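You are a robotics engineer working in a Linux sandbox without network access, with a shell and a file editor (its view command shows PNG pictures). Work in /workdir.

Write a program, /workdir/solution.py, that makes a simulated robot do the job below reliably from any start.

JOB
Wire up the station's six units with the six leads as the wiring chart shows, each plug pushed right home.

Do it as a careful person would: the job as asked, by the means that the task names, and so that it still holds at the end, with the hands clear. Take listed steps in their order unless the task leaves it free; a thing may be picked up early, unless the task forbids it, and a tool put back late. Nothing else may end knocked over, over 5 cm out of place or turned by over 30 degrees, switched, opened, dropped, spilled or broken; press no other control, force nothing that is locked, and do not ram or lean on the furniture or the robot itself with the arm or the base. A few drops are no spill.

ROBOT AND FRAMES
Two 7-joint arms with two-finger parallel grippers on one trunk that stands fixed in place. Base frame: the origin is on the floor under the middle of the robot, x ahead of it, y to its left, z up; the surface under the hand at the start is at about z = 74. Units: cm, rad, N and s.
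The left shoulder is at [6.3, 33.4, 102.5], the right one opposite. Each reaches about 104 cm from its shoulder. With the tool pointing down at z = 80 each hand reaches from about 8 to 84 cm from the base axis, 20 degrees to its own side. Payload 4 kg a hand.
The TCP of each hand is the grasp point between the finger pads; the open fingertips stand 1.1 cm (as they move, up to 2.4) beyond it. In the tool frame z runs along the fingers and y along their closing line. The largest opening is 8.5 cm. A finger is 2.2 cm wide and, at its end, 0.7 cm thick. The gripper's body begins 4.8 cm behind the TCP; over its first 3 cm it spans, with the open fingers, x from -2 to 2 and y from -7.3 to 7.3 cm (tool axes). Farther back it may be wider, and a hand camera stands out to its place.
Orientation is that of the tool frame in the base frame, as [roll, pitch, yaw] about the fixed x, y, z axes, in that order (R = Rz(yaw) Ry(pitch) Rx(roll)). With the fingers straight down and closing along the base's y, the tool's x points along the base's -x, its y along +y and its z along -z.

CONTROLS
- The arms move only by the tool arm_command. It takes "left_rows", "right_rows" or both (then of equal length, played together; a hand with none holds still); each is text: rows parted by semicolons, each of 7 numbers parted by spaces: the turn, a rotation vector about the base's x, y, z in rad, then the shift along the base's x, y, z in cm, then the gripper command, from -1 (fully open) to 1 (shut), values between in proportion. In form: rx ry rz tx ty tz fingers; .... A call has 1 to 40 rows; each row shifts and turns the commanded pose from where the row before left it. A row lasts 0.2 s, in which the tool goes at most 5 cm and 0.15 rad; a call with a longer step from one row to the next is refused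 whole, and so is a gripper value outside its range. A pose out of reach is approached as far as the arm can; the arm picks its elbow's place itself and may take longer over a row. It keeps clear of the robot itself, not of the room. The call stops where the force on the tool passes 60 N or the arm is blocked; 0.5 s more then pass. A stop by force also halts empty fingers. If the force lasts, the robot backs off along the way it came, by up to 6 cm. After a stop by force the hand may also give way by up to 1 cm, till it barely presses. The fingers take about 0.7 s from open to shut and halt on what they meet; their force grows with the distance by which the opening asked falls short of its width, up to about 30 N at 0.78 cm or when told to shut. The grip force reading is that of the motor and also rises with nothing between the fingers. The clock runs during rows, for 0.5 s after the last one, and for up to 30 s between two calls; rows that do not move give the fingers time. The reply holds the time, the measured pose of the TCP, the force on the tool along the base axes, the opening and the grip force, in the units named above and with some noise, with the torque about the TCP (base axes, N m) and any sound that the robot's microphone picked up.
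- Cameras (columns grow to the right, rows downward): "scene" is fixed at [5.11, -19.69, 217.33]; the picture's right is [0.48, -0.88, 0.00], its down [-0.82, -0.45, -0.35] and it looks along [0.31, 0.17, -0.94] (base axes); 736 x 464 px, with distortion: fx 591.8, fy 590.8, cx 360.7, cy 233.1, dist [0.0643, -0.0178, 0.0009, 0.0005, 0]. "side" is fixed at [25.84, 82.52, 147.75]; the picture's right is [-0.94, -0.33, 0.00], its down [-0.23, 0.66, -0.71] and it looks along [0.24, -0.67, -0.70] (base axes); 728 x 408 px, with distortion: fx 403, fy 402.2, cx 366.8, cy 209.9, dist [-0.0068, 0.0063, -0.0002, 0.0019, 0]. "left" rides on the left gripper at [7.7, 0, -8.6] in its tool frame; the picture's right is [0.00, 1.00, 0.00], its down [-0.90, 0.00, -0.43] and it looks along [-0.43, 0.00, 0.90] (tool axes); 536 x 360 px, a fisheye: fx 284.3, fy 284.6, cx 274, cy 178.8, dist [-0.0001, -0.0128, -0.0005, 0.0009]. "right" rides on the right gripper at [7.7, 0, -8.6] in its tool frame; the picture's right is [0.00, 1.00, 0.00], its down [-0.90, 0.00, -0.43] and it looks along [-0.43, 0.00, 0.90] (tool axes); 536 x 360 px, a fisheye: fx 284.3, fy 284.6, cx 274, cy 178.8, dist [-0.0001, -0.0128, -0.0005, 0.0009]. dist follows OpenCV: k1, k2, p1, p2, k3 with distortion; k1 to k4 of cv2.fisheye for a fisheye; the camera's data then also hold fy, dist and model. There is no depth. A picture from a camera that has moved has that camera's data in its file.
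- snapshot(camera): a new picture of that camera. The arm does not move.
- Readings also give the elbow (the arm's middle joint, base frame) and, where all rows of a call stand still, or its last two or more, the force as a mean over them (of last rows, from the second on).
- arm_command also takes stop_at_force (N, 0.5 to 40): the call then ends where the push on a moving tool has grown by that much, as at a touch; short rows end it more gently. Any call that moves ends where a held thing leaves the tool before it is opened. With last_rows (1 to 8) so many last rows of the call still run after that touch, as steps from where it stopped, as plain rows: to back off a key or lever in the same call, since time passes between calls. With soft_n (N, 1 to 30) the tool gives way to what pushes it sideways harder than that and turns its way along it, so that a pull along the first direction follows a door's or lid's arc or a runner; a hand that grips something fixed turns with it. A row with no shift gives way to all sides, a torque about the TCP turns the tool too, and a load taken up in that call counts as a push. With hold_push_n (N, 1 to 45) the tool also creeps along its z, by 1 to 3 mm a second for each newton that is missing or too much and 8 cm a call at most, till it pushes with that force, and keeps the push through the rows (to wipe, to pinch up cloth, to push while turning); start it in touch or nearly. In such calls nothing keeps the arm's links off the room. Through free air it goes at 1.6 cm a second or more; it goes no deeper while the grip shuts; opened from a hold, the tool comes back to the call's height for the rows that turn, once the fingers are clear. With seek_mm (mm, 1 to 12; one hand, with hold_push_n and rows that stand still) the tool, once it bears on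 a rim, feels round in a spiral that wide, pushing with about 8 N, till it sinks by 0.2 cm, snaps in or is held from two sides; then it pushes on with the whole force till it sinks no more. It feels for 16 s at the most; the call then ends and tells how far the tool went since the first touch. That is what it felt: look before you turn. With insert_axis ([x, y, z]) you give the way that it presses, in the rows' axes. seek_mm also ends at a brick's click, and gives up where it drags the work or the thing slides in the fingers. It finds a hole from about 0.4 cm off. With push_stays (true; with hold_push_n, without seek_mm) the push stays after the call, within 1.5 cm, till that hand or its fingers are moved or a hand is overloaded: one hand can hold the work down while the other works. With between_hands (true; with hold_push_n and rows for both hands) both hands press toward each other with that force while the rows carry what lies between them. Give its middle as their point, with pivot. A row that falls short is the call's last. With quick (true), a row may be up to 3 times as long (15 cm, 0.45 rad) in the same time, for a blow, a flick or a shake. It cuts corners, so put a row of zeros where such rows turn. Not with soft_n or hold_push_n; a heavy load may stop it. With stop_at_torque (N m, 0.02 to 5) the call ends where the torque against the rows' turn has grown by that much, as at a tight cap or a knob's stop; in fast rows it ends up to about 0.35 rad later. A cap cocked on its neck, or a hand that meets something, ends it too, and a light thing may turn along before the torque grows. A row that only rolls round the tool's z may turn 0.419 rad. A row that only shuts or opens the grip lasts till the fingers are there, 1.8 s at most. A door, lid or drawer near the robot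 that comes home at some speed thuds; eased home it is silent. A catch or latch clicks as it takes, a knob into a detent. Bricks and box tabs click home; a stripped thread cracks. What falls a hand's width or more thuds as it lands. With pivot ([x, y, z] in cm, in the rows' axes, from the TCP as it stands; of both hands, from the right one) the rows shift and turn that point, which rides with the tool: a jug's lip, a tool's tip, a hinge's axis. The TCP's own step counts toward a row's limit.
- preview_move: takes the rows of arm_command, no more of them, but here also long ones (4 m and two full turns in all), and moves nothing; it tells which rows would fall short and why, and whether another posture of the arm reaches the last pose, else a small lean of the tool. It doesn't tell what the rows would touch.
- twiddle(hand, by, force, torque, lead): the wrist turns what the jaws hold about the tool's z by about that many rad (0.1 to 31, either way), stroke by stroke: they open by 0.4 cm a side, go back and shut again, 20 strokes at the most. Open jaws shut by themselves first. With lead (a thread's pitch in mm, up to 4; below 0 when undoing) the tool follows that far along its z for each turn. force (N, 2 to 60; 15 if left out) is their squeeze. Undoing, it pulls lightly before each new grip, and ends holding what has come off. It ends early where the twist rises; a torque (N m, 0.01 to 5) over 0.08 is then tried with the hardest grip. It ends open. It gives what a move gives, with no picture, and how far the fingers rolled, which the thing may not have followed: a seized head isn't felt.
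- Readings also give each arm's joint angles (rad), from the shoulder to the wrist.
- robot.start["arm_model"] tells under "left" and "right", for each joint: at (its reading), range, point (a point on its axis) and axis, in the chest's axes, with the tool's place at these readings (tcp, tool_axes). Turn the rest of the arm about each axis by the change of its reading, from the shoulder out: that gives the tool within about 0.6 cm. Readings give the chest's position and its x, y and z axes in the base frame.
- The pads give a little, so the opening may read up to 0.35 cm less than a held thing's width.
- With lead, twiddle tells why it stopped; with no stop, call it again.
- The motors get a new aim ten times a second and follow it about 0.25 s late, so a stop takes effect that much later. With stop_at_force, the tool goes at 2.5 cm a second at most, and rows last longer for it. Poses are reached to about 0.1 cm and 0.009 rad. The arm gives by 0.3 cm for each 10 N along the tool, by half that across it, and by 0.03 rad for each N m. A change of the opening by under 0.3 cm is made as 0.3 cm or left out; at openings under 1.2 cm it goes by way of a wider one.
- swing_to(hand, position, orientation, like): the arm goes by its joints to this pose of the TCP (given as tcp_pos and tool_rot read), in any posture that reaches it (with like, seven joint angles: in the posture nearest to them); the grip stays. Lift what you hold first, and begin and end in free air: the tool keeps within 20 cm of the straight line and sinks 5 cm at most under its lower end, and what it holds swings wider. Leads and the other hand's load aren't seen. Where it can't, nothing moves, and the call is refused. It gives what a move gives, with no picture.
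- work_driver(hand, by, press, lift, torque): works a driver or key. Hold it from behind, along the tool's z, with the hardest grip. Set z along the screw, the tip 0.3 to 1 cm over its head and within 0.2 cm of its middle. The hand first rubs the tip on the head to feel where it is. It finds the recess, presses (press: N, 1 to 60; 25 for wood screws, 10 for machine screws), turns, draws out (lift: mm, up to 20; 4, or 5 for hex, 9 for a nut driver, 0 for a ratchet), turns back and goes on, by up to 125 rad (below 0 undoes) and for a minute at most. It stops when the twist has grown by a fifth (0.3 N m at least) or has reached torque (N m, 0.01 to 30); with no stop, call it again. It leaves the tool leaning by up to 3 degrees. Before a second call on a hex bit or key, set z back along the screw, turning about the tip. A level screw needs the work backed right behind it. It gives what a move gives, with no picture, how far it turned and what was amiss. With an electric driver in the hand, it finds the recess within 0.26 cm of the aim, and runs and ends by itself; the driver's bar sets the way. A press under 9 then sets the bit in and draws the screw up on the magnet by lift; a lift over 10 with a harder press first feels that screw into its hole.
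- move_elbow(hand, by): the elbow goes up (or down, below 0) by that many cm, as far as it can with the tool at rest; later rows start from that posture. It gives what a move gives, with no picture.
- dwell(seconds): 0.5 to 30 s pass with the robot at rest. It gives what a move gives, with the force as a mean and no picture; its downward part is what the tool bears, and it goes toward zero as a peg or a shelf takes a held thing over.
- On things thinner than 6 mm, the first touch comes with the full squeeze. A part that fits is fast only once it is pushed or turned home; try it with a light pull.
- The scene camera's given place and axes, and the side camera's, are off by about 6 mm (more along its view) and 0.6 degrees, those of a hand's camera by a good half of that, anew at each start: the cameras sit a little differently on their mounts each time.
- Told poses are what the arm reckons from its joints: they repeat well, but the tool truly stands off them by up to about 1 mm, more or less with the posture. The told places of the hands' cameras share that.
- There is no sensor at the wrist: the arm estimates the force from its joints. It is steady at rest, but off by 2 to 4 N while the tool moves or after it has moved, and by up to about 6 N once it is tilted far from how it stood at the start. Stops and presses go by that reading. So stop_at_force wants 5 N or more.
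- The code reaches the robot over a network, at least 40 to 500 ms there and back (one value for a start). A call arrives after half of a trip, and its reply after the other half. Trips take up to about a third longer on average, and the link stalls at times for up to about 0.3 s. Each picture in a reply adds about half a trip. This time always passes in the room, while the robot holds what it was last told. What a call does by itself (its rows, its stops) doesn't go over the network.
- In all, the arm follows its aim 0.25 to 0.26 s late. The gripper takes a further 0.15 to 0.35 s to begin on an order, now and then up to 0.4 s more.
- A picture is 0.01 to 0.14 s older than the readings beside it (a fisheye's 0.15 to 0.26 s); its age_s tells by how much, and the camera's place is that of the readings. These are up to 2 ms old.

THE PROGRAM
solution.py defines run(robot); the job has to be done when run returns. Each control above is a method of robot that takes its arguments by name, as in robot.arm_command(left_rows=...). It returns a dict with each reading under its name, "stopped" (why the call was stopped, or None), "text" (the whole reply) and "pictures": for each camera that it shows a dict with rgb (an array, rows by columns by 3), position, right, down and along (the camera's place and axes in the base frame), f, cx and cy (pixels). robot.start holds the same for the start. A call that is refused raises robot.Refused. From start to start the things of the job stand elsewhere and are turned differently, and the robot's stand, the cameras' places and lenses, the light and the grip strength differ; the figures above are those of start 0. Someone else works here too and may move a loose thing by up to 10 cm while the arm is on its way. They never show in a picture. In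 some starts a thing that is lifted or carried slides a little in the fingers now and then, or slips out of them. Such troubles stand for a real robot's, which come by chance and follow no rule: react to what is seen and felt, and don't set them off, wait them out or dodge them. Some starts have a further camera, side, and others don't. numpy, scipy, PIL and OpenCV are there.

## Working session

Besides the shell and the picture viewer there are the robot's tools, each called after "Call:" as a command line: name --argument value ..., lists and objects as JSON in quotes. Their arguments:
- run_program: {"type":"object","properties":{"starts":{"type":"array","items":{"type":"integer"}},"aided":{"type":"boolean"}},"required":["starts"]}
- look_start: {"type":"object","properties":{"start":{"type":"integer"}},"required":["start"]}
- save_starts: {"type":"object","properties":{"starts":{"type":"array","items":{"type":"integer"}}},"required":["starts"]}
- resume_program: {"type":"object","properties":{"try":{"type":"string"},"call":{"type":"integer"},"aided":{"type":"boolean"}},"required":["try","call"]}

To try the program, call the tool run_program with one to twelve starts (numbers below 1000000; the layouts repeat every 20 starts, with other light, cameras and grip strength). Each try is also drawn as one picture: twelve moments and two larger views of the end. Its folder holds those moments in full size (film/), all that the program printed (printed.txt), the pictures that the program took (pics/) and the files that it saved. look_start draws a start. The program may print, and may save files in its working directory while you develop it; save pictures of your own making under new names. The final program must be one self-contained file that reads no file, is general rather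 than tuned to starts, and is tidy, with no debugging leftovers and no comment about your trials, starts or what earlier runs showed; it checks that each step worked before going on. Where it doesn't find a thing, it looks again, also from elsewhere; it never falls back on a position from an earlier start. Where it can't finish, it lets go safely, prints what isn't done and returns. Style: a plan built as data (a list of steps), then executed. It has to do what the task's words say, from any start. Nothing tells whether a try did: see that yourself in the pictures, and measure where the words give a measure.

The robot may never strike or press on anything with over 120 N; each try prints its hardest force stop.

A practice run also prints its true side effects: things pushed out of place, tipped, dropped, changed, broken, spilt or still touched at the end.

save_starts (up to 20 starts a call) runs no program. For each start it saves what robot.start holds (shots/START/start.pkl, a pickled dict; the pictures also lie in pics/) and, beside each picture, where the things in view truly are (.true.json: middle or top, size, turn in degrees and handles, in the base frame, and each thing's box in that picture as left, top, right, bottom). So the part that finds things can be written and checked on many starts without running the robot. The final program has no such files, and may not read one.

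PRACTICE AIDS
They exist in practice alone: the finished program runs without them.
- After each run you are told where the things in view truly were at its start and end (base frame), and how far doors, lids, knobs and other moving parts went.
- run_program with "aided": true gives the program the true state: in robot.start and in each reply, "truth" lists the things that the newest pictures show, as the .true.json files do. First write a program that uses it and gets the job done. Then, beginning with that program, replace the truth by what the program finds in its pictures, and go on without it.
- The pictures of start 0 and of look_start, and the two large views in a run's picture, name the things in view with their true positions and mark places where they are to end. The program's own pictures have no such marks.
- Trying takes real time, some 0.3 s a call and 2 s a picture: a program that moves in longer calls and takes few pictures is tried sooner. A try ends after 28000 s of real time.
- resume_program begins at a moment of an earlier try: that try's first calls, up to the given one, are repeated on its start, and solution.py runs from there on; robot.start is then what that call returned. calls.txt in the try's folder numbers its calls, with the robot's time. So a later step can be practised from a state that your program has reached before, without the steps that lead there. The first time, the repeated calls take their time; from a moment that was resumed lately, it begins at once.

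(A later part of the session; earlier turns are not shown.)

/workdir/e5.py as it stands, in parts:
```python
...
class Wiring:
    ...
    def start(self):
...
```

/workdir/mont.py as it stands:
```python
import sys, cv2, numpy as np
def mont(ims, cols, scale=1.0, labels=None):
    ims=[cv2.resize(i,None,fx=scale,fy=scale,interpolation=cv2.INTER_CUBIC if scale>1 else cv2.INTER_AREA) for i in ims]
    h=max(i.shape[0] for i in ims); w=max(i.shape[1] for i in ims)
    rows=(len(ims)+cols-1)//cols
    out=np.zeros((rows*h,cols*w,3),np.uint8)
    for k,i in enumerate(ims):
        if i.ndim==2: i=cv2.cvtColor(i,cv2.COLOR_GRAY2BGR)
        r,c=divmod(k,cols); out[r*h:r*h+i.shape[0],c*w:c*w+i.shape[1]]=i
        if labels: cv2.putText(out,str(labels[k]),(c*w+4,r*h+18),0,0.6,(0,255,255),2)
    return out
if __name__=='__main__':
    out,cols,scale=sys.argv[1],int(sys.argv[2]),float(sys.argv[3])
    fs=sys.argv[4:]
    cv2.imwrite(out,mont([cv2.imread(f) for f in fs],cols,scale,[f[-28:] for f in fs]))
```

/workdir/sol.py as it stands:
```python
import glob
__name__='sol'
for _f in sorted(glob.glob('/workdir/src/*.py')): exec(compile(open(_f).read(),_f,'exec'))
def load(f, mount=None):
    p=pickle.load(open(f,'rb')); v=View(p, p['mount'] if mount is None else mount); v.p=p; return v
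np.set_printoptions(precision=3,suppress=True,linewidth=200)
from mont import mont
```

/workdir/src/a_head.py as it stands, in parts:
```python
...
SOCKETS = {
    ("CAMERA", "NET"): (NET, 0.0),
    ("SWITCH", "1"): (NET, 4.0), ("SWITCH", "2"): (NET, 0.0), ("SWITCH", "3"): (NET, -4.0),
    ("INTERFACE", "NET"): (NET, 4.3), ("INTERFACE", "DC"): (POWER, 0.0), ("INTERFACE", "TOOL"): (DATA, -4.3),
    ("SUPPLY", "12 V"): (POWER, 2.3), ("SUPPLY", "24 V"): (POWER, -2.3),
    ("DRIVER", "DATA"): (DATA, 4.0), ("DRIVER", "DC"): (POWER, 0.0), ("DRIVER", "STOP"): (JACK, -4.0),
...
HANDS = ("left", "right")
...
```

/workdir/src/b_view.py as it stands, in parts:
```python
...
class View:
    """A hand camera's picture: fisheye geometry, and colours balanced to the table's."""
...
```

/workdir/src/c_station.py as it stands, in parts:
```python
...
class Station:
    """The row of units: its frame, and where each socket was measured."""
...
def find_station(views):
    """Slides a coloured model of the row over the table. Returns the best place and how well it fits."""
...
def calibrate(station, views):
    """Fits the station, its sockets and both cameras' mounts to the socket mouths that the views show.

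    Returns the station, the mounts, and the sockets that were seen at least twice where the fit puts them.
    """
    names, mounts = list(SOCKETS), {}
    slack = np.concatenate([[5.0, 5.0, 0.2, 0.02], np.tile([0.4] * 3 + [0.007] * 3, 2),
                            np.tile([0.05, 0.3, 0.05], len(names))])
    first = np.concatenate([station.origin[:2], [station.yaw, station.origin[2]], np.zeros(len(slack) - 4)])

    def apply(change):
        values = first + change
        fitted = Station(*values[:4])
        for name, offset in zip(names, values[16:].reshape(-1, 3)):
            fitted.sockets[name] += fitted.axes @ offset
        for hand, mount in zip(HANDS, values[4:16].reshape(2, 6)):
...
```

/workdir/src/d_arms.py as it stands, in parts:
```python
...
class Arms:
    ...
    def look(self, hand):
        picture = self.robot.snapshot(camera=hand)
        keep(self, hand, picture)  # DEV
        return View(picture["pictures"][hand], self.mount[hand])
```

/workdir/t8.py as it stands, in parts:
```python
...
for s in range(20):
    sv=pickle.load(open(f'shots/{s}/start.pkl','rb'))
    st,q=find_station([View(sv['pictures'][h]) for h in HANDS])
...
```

View /workdir/v/a.png

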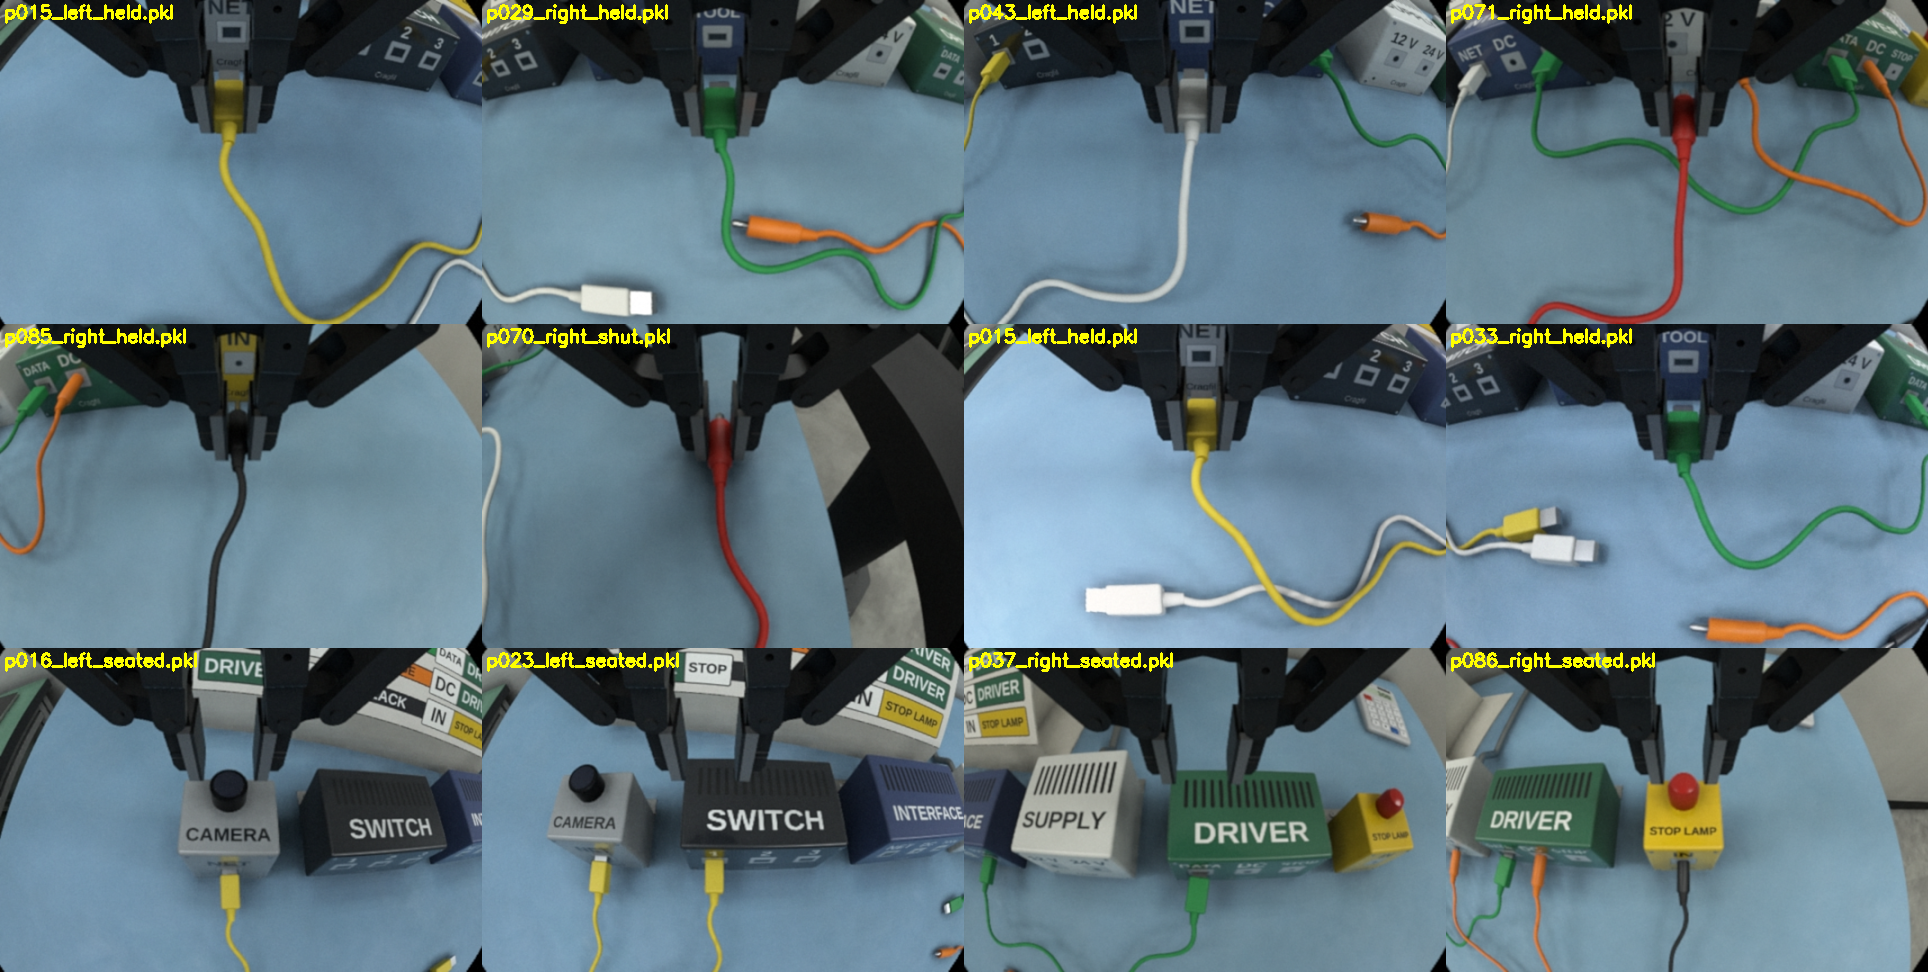

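```bash
cd /workdir; cat > t10.py <<'EOF'
exec(open('sol.py').read())
import sys,inspect
src=open('src/c_station.py').read()
for sl in ['0.05, 0.3, 0.05','0.03, 0.06, 0.03','0.01, 0.01, 0.01']:
  exec(src.replace('0.05, 0.3, 0.05',sl)); print(sl)
  for d in sorted(glob.glob('runs/00[456]_start*')):
    s=d.split('start')[1]; sv=pickle.load(open(f'shots/{s}/start.pkl','rb'))
    st,q=find_station([View(sv['pictures'][h]) for h in HANDS])
    views={h:[load(f) for f in sorted(glob.glob(d+f'/p*{h}_cal.pkl'))] for h in HANDS}
    st,m,seen=calibrate(st,views); o=st.origin
    T=Station(51.8+5*round((o[0]-51.8)/5),-1.5+5*round((o[1]+1.5)/5),0)
    e=np.array([st.sockets[n]-T.sockets[n] for n in SOCKETS])
    print(d[5:],len(seen),e[:6].mean(0).round(2),e[7:].mean(0).round(2),abs(e).max(0).round(2), m['left'][:3].round(2), m['right'][:3].round(2))
EOF
python3 t10.py
```

```text
0.05, 0.3, 0.05
004_start0 13 [ 0.06  0.05 -0.  ] [-0.02  0.1   0.02] [0.1  0.15 0.04] [ 0.48 -0.09 -0.12] [ 0.29 -0.16  0.51]
004_start11 13 [-0.07  0.02  0.03] [ 0.   -0.02  0.02] [0.11 0.05 0.04] [ 0.2   0.04 -0.18] [-0.12 -0.17  0.07]
004_start13 13 [-0.09  0.03  0.01] [-0.09  0.07  0.02] [0.1  0.1  0.04] [-0.03 -0.33  0.14] [0.5  0.22 0.06]
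004_start6 13 [-0.08  0.02  0.03] [-0.   -0.03  0.03] [0.09 0.07 0.06] [ 0.26 -0.06  0.14] [-0.33 -0.35 -0.16]
005_start11 13 [ 0.04  0.02 -0.04] [0.08 0.04 0.02] [0.09 0.08 0.1 ] [ 0.23  0.12 -0.02] [-0.07 -0.06  0.18]
005_start7 13 [-0.2   0.03  0.02] [-0.04  0.17 -0.04] [0.23 0.22 0.12] [-0.4   0.13  0.32] [ 0.08 -0.13  0.28]
006_start14 13 [-0.13 -0.02 -0.02] [-0.13  0.02  0.01] [0.15 0.05 0.03] [-0.36 -0.12  0.18] [ 0.18 -0.01 -0.31]
006_start2 13 [ 0.01  0.1  -0.01] [0.01 0.07 0.01] [0.02 0.14 0.02] [ 0.09 -0.51  0.3 ] [ 0.19 -0.01 -0.1 ]
006_start4 13 [-0.04 -0.03  0.  ] [ 0.03 -0.07 -0.01] [0.06 0.11 0.03] [-0.11  0.47  0.1 ] [-0.42 -0.45  0.14]
006_start9 13 [-0.03  0.25 -0.01] [-0.07  0.06  0.  ] [0.09 0.35 0.03] [ 0.39 -0.2   0.55] [-0.12 -0.2  -0.42]
0.03, 0.06, 0.03
004_start0 13 [0.06 0.06 0.  ] [-0.02  0.1   0.01] [0.09 0.13 0.02] [ 0.49 -0.09 -0.12] [ 0.28 -0.16  0.5 ]
004_start11 13 [-0.07  0.01  0.02] [ 0.01 -0.01  0.02] [0.11 0.03 0.03] [ 0.2   0.03 -0.17] [-0.11 -0.17  0.07]
004_start13 13 [-0.09  0.04  0.01] [-0.09  0.06  0.01] [0.1  0.08 0.02] [-0.03 -0.33  0.13] [0.49 0.22 0.05]
004_start6 13 [-0.07  0.01  0.03] [ 0.   -0.01  0.02] [0.09 0.05 0.04] [ 0.24 -0.06  0.15] [-0.32 -0.36 -0.14]
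005_start11 13 [ 0.03  0.04 -0.02] [0.07 0.04 0.01] [0.09 0.07 0.04] [ 0.23  0.11 -0.04] [-0.09 -0.07  0.18]
005_start7 13 [-0.21  0.05  0.01] [-0.05  0.14 -0.02] [0.25 0.19 0.06] [-0.39  0.12  0.29] [ 0.05 -0.15  0.25]
006_start14 13 [-0.12 -0.01 -0.01] [-0.13  0.01  0.  ] [0.13 0.04 0.02] [-0.34 -0.11  0.18] [ 0.17 -0.01 -0.32]
006_start2 13 [ 0.02  0.1  -0.01] [0.02 0.08 0.  ] [0.02 0.13 0.01] [ 0.08 -0.51  0.3 ] [ 0.19 -0.01 -0.1 ]
006_start4 13 [-0.05 -0.04  0.  ] [ 0.03 -0.06 -0.01] [0.07 0.09 0.02] [-0.13  0.46  0.1 ] [-0.42 -0.45  0.16]
006_start9 13 [-0.    0.21 -0.  ] [-0.05  0.11  0.  ] [0.07 0.29 0.02] [ 0.38 -0.19  0.61] [-0.07 -0.19 -0.4 ]
0.01, 0.01, 0.01
004_start0 13 [0.06 0.09 0.01] [-0.04  0.09  0.01] [0.1  0.09 0.01] [ 0.53 -0.09 -0.12] [ 0.28 -0.15  0.46]
004_start11 13 [-0.06 -0.    0.02] [ 0.01 -0.01  0.02] [0.09 0.01 0.02] [ 0.2   0.03 -0.14] [-0.1  -0.18  0.08]
004_start13 13 [-0.09  0.05  0.01] [-0.1   0.06  0.01] [0.1  0.06 0.01] [-0.02 -0.33  0.13] [0.48 0.21 0.04]
004_start6 13 [-0.08 -0.01  0.02] [ 0.02 -0.01  0.02] [0.11 0.01 0.02] [ 0.21 -0.04  0.15] [-0.31 -0.36 -0.09]
005_start11 13 [ 0.04  0.04 -0.  ] [ 0.06  0.04 -0.  ] [0.07 0.04 0.  ] [ 0.25  0.09 -0.03] [-0.08 -0.09  0.16]
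005_start7 12 [-0.26  0.09 -0.  ] [-0.04  0.09 -0.  ] [0.34 0.1  0.01] [-0.39  0.08  0.2 ] [-0.07 -0.2   0.26]
006_start14 13 [-0.12 -0.   -0.  ] [-0.13 -0.   -0.  ] [0.14 0.01 0.  ] [-0.3  -0.11  0.19] [ 0.17  0.   -0.34]
006_start2 13 [ 0.03  0.09 -0.  ] [ 0.02  0.09 -0.  ] [0.03 0.09 0.  ] [ 0.09 -0.52  0.32] [ 0.2 -0.  -0.1]
006_start4 13 [-0.06 -0.05 -0.  ] [ 0.03 -0.06 -0.  ] [0.1  0.06 0.  ] [-0.17  0.44  0.07] [-0.43 -0.49  0.19]
006_start9 13 [ 0.04  0.16 -0.  ] [-0.02  0.16 -0.  ] [0.06 0.17 0.  ] [ 0.33 -0.18  0.68] [-0.03 -0.17 -0.36]
```

```bash
cd /workdir && ls && wc -l src/*.py && cat src/a_head.py src/b_view.py
```

```text
base.py
build.py
e1.py
e2.py
e3.py
e4.py
e5.py
mont.py
pics
pv.py
rows.pkl
runs
shots
sol.py
solution.py
src
start0
t1.py
t10.py
t2.py
t3.py
t4.py
t5.py
t6.py
t7.py
t8.py
t9.py
tr.py
v
   82 src/a_head.py
   67 src/b_view.py
  108 src/c_station.py
   93 src/d_arms.py
  225 src/e_plugs.py
   88 src/f_grasps.py
   17 src/z_dev.py
  680 total
"""Wires up the station: six leads, twelve plugs, found and checked with the hand cameras.

The wiring chart is the list CHART. make_plan() turns it into a list of steps, run() executes them.
Lengths are in cm, angles in rad. The station's own frame has its origin on the table below the middle
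of the units' front faces, x into the units, y to the left and z up.
"""
import functools
import itertools
import math
from collections import namedtuple

import cv2
import numpy as np
from scipy import ndimage
from scipy.optimize import least_squares, minimize
from scipy.spatial.transform import Rotation

# ---------------------------------------------------------------- the job and its parts

CHART = [
    ("yellow", ("CAMERA", "NET"), ("SWITCH", "1")),
    ("white", ("SWITCH", "3"), ("INTERFACE", "NET")),
    ("red", ("SUPPLY", "12 V"), ("INTERFACE", "DC")),
    ("green", ("INTERFACE", "TOOL"), ("DRIVER", "DATA")),
    ("orange", ("SUPPLY", "24 V"), ("DRIVER", "DC")),
    ("black", ("DRIVER", "STOP"), ("STOP LAMP", "IN")),
]

# A plug's body, its nose (length, width, height) and the mouth of its socket (width, height).
Kind = namedtuple("Kind", "round length width height nose mouth")
NET = Kind(False, 2.8, 1.5, 1.4, (1.1, 1.17, 0.8), (1.35, 1.0))
DATA = Kind(False, 3.0, 1.7, 1.1, (0.8, 1.2, 0.45), (1.4, 0.65))
POWER = Kind(True, 3.1, 1.2, 1.2, (0.8, 0.55, 0.55), (0.7, 0.7))
JACK = Kind(True, 2.7, 1.1, 1.1, (1.35, 0.35, 0.35), (0.5, 0.5))
KINDS = {"yellow": NET, "white": NET, "red": POWER, "green": DATA, "orange": POWER, "black": JACK}
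SLEEVE = 1.1  # length of the strain relief behind a plug's body
CORD = 0.4  # thickness of a cord

# A unit's middle (y), width, depth, height, the height of a lens or lamp on it, and its colour.
Unit = namedtuple("Unit", "y width depth height knob colour")
UNITS = {
    "CAMERA": Unit(38.0, 7.0, 6.0, 8.5, 2.2, (0.95, 0.95, 0.95)),
    "SWITCH": Unit(24.0, 13.0, 7.5, 7.5, 0.0, (0.35, 0.35, 0.37)),
    "INTERFACE": Unit(6.5, 14.0, 8.0, 8.0, 0.0, (0.4, 0.45, 0.8)),
    "SUPPLY": Unit(-9.5, 10.0, 10.0, 8.0, 0.0, (1.3, 1.3, 1.28)),
    "DRIVER": Unit(-25.0, 13.0, 8.0, 7.5, 0.0, (0.3, 0.65, 0.45)),
    "STOP LAMP": Unit(-38.5, 6.0, 6.0, 7.5, 2.6, (1.3, 1.1, 0.35)),
}
# Each socket's kind and its place (y) from the middle of its unit.
SOCKETS = {
    ("CAMERA", "NET"): (NET, 0.0),
    ("SWITCH", "1"): (NET, 4.0), ("SWITCH", "2"): (NET, 0.0), ("SWITCH", "3"): (NET, -4.0),
    ("INTERFACE", "NET"): (NET, 4.3), ("INTERFACE", "DC"): (POWER, 0.0), ("INTERFACE", "TOOL"): (DATA, -4.3),
    ("SUPPLY", "12 V"): (POWER, 2.3), ("SUPPLY", "24 V"): (POWER, -2.3),
    ("DRIVER", "DATA"): (DATA, 4.0), ("DRIVER", "DC"): (POWER, 0.0), ("DRIVER", "STOP"): (JACK, -4.0),
    ("STOP LAMP", "IN"): (JACK, 0.0),
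}
SOCKET_HEIGHT = 4.0
TABLE_Z = 74.0  # the table's rough height; the true one is measured
TABLE_COLOUR = np.array([0.82, 1.0, 1.12], np.float32)  # colours are taken relative to the table's

HANDS = ("left", "right")
X, Y, Z = np.eye(3)


def turn(axis, angle):
    return Rotation.from_rotvec(np.asarray(axis, float) * angle).as_matrix()


def tool_axes(yaw, tilt, lean=0.0):
    """Fingers down, hand camera behind them; tilt swings the fingers forward, lean to the left."""
    return turn(Z, yaw) @ turn(X, lean) @ turn(Y, -tilt) @ np.diag([-1.0, 1.0, -1.0])


def wrap(angle):
    return (angle + math.pi) % math.tau - math.pi


def ahead(yaw):
    return np.array([math.cos(yaw), math.sin(yaw), 0.0])


# ---------------------------------------------------------------- pictures

class View:
    """A hand camera's picture: fisheye geometry, and colours balanced to the table's."""

    def __init__(self, picture, mount=None):
        u, _, v = np.linalg.svd(np.array([picture["right"], picture["down"], picture["along"]], float))
        self.told_axes, self.told_place = u @ v, np.array(picture["position"], float)
        self.focal = np.array([picture["f"], picture.get("fy", picture["f"])])
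        self.centre = np.array([picture["cx"], picture["cy"]])
        self.dist = np.array(picture["dist"], float)
        self.set_mount(np.zeros(6) if mount is None else mount)
        rgb = np.asarray(picture["rgb"], np.float32)
        red, green, blue = np.moveaxis(cv2.GaussianBlur(rgb, (0, 0), 1.0), -1, 0)
        table = (green > 1.05 * red) & (blue > green) & (blue < 1.3 * green) & (green > 60)
        self.image = rgb / (np.median(rgb[table], 0) if table.sum() > 500 else 150 * TABLE_COLOUR) * TABLE_COLOUR
        self.size = np.array(rgb.shape[1::-1])

    def set_mount(self, mount):
        """mount: how far the camera is off its told pose; a shift and a turn in its own axes."""
        self.place = self.told_place + mount[:3] @ self.told_axes
        self.axes = Rotation.from_rotvec(mount[3:]).as_matrix() @ self.told_axes

    def bend(self, angle):
        a, k = angle * angle, self.dist
        return 1 + a * (k[0] + a * (k[1] + a * (k[2] + a * k[3])))

    def pixel(self, points):
        q = (np.asarray(points, float) - self.place) @ self.axes.T
        radius = np.hypot(q[..., 0], q[..., 1]) + 1e-9
        angle = np.minimum(np.arctan2(radius, q[..., 2]), 1.6)
        return q[..., :2] * (angle * self.bend(angle) / radius)[..., None] * self.focal + self.centre

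    def ray(self, pixels):
        m = (np.asarray(pixels, float) - self.centre) / self.focal
        radius = np.hypot(m[..., 0], m[..., 1]) + 1e-9
        angle = radius
        for _ in range(5):
            angle = radius / self.bend(angle)
        return np.concatenate([m * (np.sin(angle) / radius)[..., None], np.cos(angle)[..., None]], -1) @ self.axes

    def on_level(self, pixels, z):
        ray = self.ray(pixels)
        return self.place + ray * ((z - self.place[2]) / np.minimum(ray[..., 2], -0.05))[..., None]

    def shows(self, points, margin=6):
        pixels = self.pixel(points)
        inside = ((pixels > margin) & (pixels < self.size - margin)).all(-1)
        return inside & (np.linalg.norm(pixels - self.centre, axis=-1) < 1.02 * self.focal[0] - margin)

    def sample(self, layer, points, outside=0.0):
        """The layer's values at a 2-D array of points."""
        pixels = self.pixel(points).astype(np.float32)
        return cv2.remap(layer, pixels[..., 0], pixels[..., 1], cv2.INTER_LINEAR, borderValue=(outside,) * 3)


def grid(origin, first, second, steps_first, steps_second):
    return origin + steps_first[:, None, None] * first + steps_second[None, :, None] * second


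def tint(colours):
    """Warmth, greenness and brightness, scaled so that 1 is a clear difference."""
    red, green, blue = np.moveaxis(np.asarray(colours, np.float32), -1, 0)
    total = red + green + blue + 0.15
    return np.stack([8 * (red - blue) / total, 6 * (2 * green - red - blue) / total, 1.5 * np.log(total)], -1)
```

```bash
cd /workdir && cat src/c_station.py src/d_arms.py
```

```text
# ---------------------------------------------------------------- the station

class Station:
    """The row of units: its frame, and where each socket was measured."""

    def __init__(self, x, y, yaw, z=TABLE_Z):
        self.origin, self.yaw, self.axes = np.array([x, y, z], float), yaw, turn(Z, yaw)
        self.sockets = {name: self.to_base([0.0, UNITS[name[0]].y + y, SOCKET_HEIGHT])
                        for name, (_, y) in SOCKETS.items()}

    def to_base(self, points):
        return self.origin + np.asarray(points, float) @ self.axes.T

    def to_own(self, points):
        return (np.asarray(points, float) - self.origin) @ self.axes


def find_station(views):
    """Slides a coloured model of the row over the table. Returns the best place and how well it fits."""
    points, colours = [], []
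    for unit in UNITS.values():
        for y in unit.y + np.linspace(-1, 1, 7) * (unit.width / 2 - 0.4):
            top = [((x, y, unit.height), unit.colour) for x in np.linspace(0.4, unit.depth - 0.8, 4)]
            front = [((0, y, z), 0.7 * np.array(unit.colour)) for z in (0.5, 1.5, unit.height - 0.6)]
            for point, colour in top + front + [((x, y, 0), 0.85 * TABLE_COLOUR) for x in (-0.5, -1.5)]:
                points.append(point)
                colours.append(colour)
    points, colours = np.array(points) + TABLE_Z * Z, tint(colours)
    layers = [tint(view.image) for view in views]

    def fit(poses):
        cos, sin = np.cos(poses[:, 2:]), np.sin(poses[:, 2:])
        placed = np.stack([poses[:, :1] + cos * points[:, 0] - sin * points[:, 1],
                           poses[:, 1:2] + sin * points[:, 0] + cos * points[:, 1],
                           np.broadcast_to(points[:, 2], (len(poses), len(points)))], -1)
        return np.mean([np.exp(-((view.sample(layer, placed, 9.0) - colours) ** 2).sum(-1)).mean(-1)
                        for view, layer in zip(views, layers)], 0)

    poses = np.array([(x, y, yaw) for x in np.arange(40, 86, 2.0) for y in np.arange(-36, 30, 2.0)
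                      for yaw in np.arange(-3, 4) * 0.08])
    best = poses[np.concatenate([fit(part) for part in np.array_split(poses, 10)]).argmax()]
    simplex = best + np.vstack([np.zeros(3), np.diag([1.0, 1.0, 0.03])])
    result = minimize(lambda pose: -fit(pose[None])[0], best, method="Nelder-Mead",
                      options={"initial_simplex": simplex, "xatol": 0.01, "fatol": 1e-3})
    return Station(*result.x), -result.fun


def find_mouth(view, station, name, reach):
    """Looks for a socket's dark mouth in its pale frame. Returns its pixel, or None."""
    kind, place, step = SOCKETS[name][0], station.sockets[name], 0.05
    if not view.shows(place, 15):
        return None
    across, up = np.arange(-18, 19) * step, np.arange(-16, 17) * step
    y, z = np.meshgrid(across, up, indexing="ij")
    if kind.round:
        outside = np.hypot(y, z) - kind.mouth[0] / 2
    else:
        outside = np.maximum(abs(y) - kind.mouth[0] / 2, abs(z) - kind.mouth[1] / 2)
    pattern = np.clip(0.5 + outside / 0.2, 0, 1).astype(np.float32)
    extra = round(reach / step)
    points = grid(place, station.axes[:, 1], Z, np.arange(-18 - extra, 19 + extra) * step,
                  np.arange(-16 - extra, 17 + extra) * step)
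    patch = view.sample(view.image[..., 1:].mean(-1), points)
    match = cv2.matchTemplate(patch, pattern, cv2.TM_CCOEFF_NORMED)
    i, j = np.unravel_index(match.argmax(), match.shape)
    if match[i, j] < 0.8 or not (0 < i < 2 * extra and 0 < j < 2 * extra):
        return None
    di, dj = [(a - c) / (2 * (a - 2 * b + c) - 1e-9) for a, b, c in (match[i - 1:i + 2, j], match[i, j - 1:j + 2])]
    return view.pixel(place + step * ((i + di - extra) * station.axes[:, 1] + (j + dj - extra) * Z))


def calibrate(station, views):
    """Fits the station, its sockets and both cameras' mounts to the socket mouths that the views show.

    Returns the station, the mounts, and the sockets that were seen at least twice where the fit puts them.
    """
    names, mounts = list(SOCKETS), {}
    slack = np.concatenate([[5.0, 5.0, 0.2, 0.02], np.tile([0.4] * 3 + [0.007] * 3, 2),
                            np.tile([0.05, 0.3, 0.05], len(names))])
    first = np.concatenate([station.origin[:2], [station.yaw, station.origin[2]], np.zeros(len(slack) - 4)])

    def apply(change):
        values = first + change
        fitted = Station(*values[:4])
        for name, offset in zip(names, values[16:].reshape(-1, 3)):
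            fitted.sockets[name] += fitted.axes @ offset
        for hand, mount in zip(HANDS, values[4:16].reshape(2, 6)):
            mounts[hand] = mount
            for view in views[hand]:
                view.set_mount(mount)
        return fitted

    def errors(change):
        fitted = apply(change)
        return np.array([view.pixel(fitted.sockets[name]) - pixel for view, name, pixel in marks]).reshape(-1, 2)

    change = np.zeros(len(slack))
    for reach in (1.5, 0.4):
        station = apply(change)
        marks = [(view, name, find_mouth(view, station, name, reach)) for hand in HANDS for view in views[hand]
                 for name in names if np.linalg.norm(station.sockets[name] - view.place) < 33]
        marks = [mark for mark in marks if mark[2] is not None]
        change = least_squares(lambda values: np.concatenate([2 * errors(values).ravel(), values / slack]),
                               change, x_scale=slack, loss="soft_l1").x
    good = [mark[1] for mark, error in zip(marks, errors(change)) if np.linalg.norm(error) < 1.5]
    return apply(change), mounts, {name for name in names if good.count(name) >= 2}


# ---------------------------------------------------------------- the arms

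FULL_OPENING = 8.5
CAMERA = np.array([7.6, 0.0, -8.6])  # the hand camera's place in the tool's frame
WRIST = 31.0  # from the TCP back to the wrist's centre
# With the wrist turned over like this, the last joint is in the middle of its range when the hand faces ahead.
POSTURE = [-0.7, 0.35, -0.95, 1.6, -2.85, -1.3, -0.3]


class Arms:
    """Moves the hands through poses (place, axes), and keeps track of what they were last told."""

    def __init__(self, robot):
        self.robot, self.reply = robot, robot.start
        self.aim = {hand: self.pose(hand) for hand in HANDS}
        self.opening = {hand: FULL_OPENING for hand in HANDS}
        self.mount = {hand: np.zeros(6) for hand in HANDS}
        chest, axes = np.array(self.reply["chest position"]), np.array(self.reply["chest axes"])
        self.shoulder = {hand: chest + self.reply["arm_model"][hand]["point"][1] @ axes for hand in HANDS}

    def pose(self, hand):
        return (np.array(self.reply[hand + "_tcp_pos"], float),
                Rotation.from_euler("xyz", self.reply[hand + "_tool_rot"]).as_matrix())

    def width(self, hand):
        return self.reply[hand + "_grip_width"]

    def force(self, hand):
        return np.array(self.reply.get(hand + "_mean force", self.reply[hand + "_ft_force"]), float)

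    def reach_to_spare(self, hand, pose):
        distance = np.linalg.norm(pose[0] - WRIST * pose[1][:, 2] - self.shoulder[hand])
        return min(distance - 25.0, 72.5 - distance)

    def can_follow(self, hand, *poses):
        rows = self.text(hand, self.rows(hand, poses, 100.0, 0.5))
        return "fall short" not in self.robot.preview_move(**{hand + "_rows": rows})["text"]

    def swing(self, hand, place):
        """Goes to the working posture, fingers down and facing ahead."""
        self.reply = self.robot.swing_to(hand=hand, position=[float(value) for value in place],
                                         orientation=[math.pi, 0.0, math.pi], like=POSTURE)
        self.aim[hand] = self.pose(hand)

    def rows(self, hand, poses, step=4.0, spin=0.13):
        place, axes = self.aim[hand]
        rows = []
        for next_place, next_axes in poses:
            shift, twist = next_place - place, Rotation.from_matrix(next_axes @ axes.T).as_rotvec()
            count = max(1, math.ceil(max(np.linalg.norm(shift) / step, np.linalg.norm(twist) / spin)))
            rows += [np.concatenate([twist, shift]) / count] * count
            place, axes = next_place, next_axes
        return rows

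    def text(self, hand, rows):
        fingers = 1 - 2 * self.opening[hand] / FULL_OPENING
        return "; ".join(" ".join("%.5f" % value for value in (*row, fingers)) for row in rows)

    def send(self, rows, **options):
        """Plays the rows of one or both hands. Returns why they were stopped, or None."""
        count = max(map(len, rows.values()))
        rows = {hand: list(part) + [np.zeros(6)] * (count - len(part)) for hand, part in rows.items()}
        for first in range(0, count, 40):
            parts = {hand: part[first:first + 40] for hand, part in rows.items()}
            self.reply = self.robot.arm_command(
                **{hand + "_rows": self.text(hand, part) for hand, part in parts.items()}, **options)
            trace(self, parts, options)  # DEV
            for hand, part in parts.items():
                place, axes = self.aim[hand]
                for row in part:
                    place, axes = place + row[3:], Rotation.from_rotvec(row[:3]).as_matrix() @ axes
                astray = hand + " hand out of reach" in self.reply["text"]
                self.aim[hand] = self.pose(hand) if self.reply["stopped"] or astray else (place, axes)
            if self.reply["stopped"]:
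                return self.reply["stopped"]
        return None

    def move(self, hand, *poses, step=4.0, spin=0.13, **options):
        return self.send({hand: self.rows(hand, poses, step, spin)}, **options)

    def rest(self, hand, rows=1, **options):
        return self.send({hand: [np.zeros(6)] * rows}, **options)

    def grip(self, hand, opening):
        self.opening[hand] = opening
        return self.rest(hand)

    def look(self, hand):
        picture = self.robot.snapshot(camera=hand)
        keep(self, hand, picture)  # DEV
        return View(picture["pictures"][hand], self.mount[hand])
```

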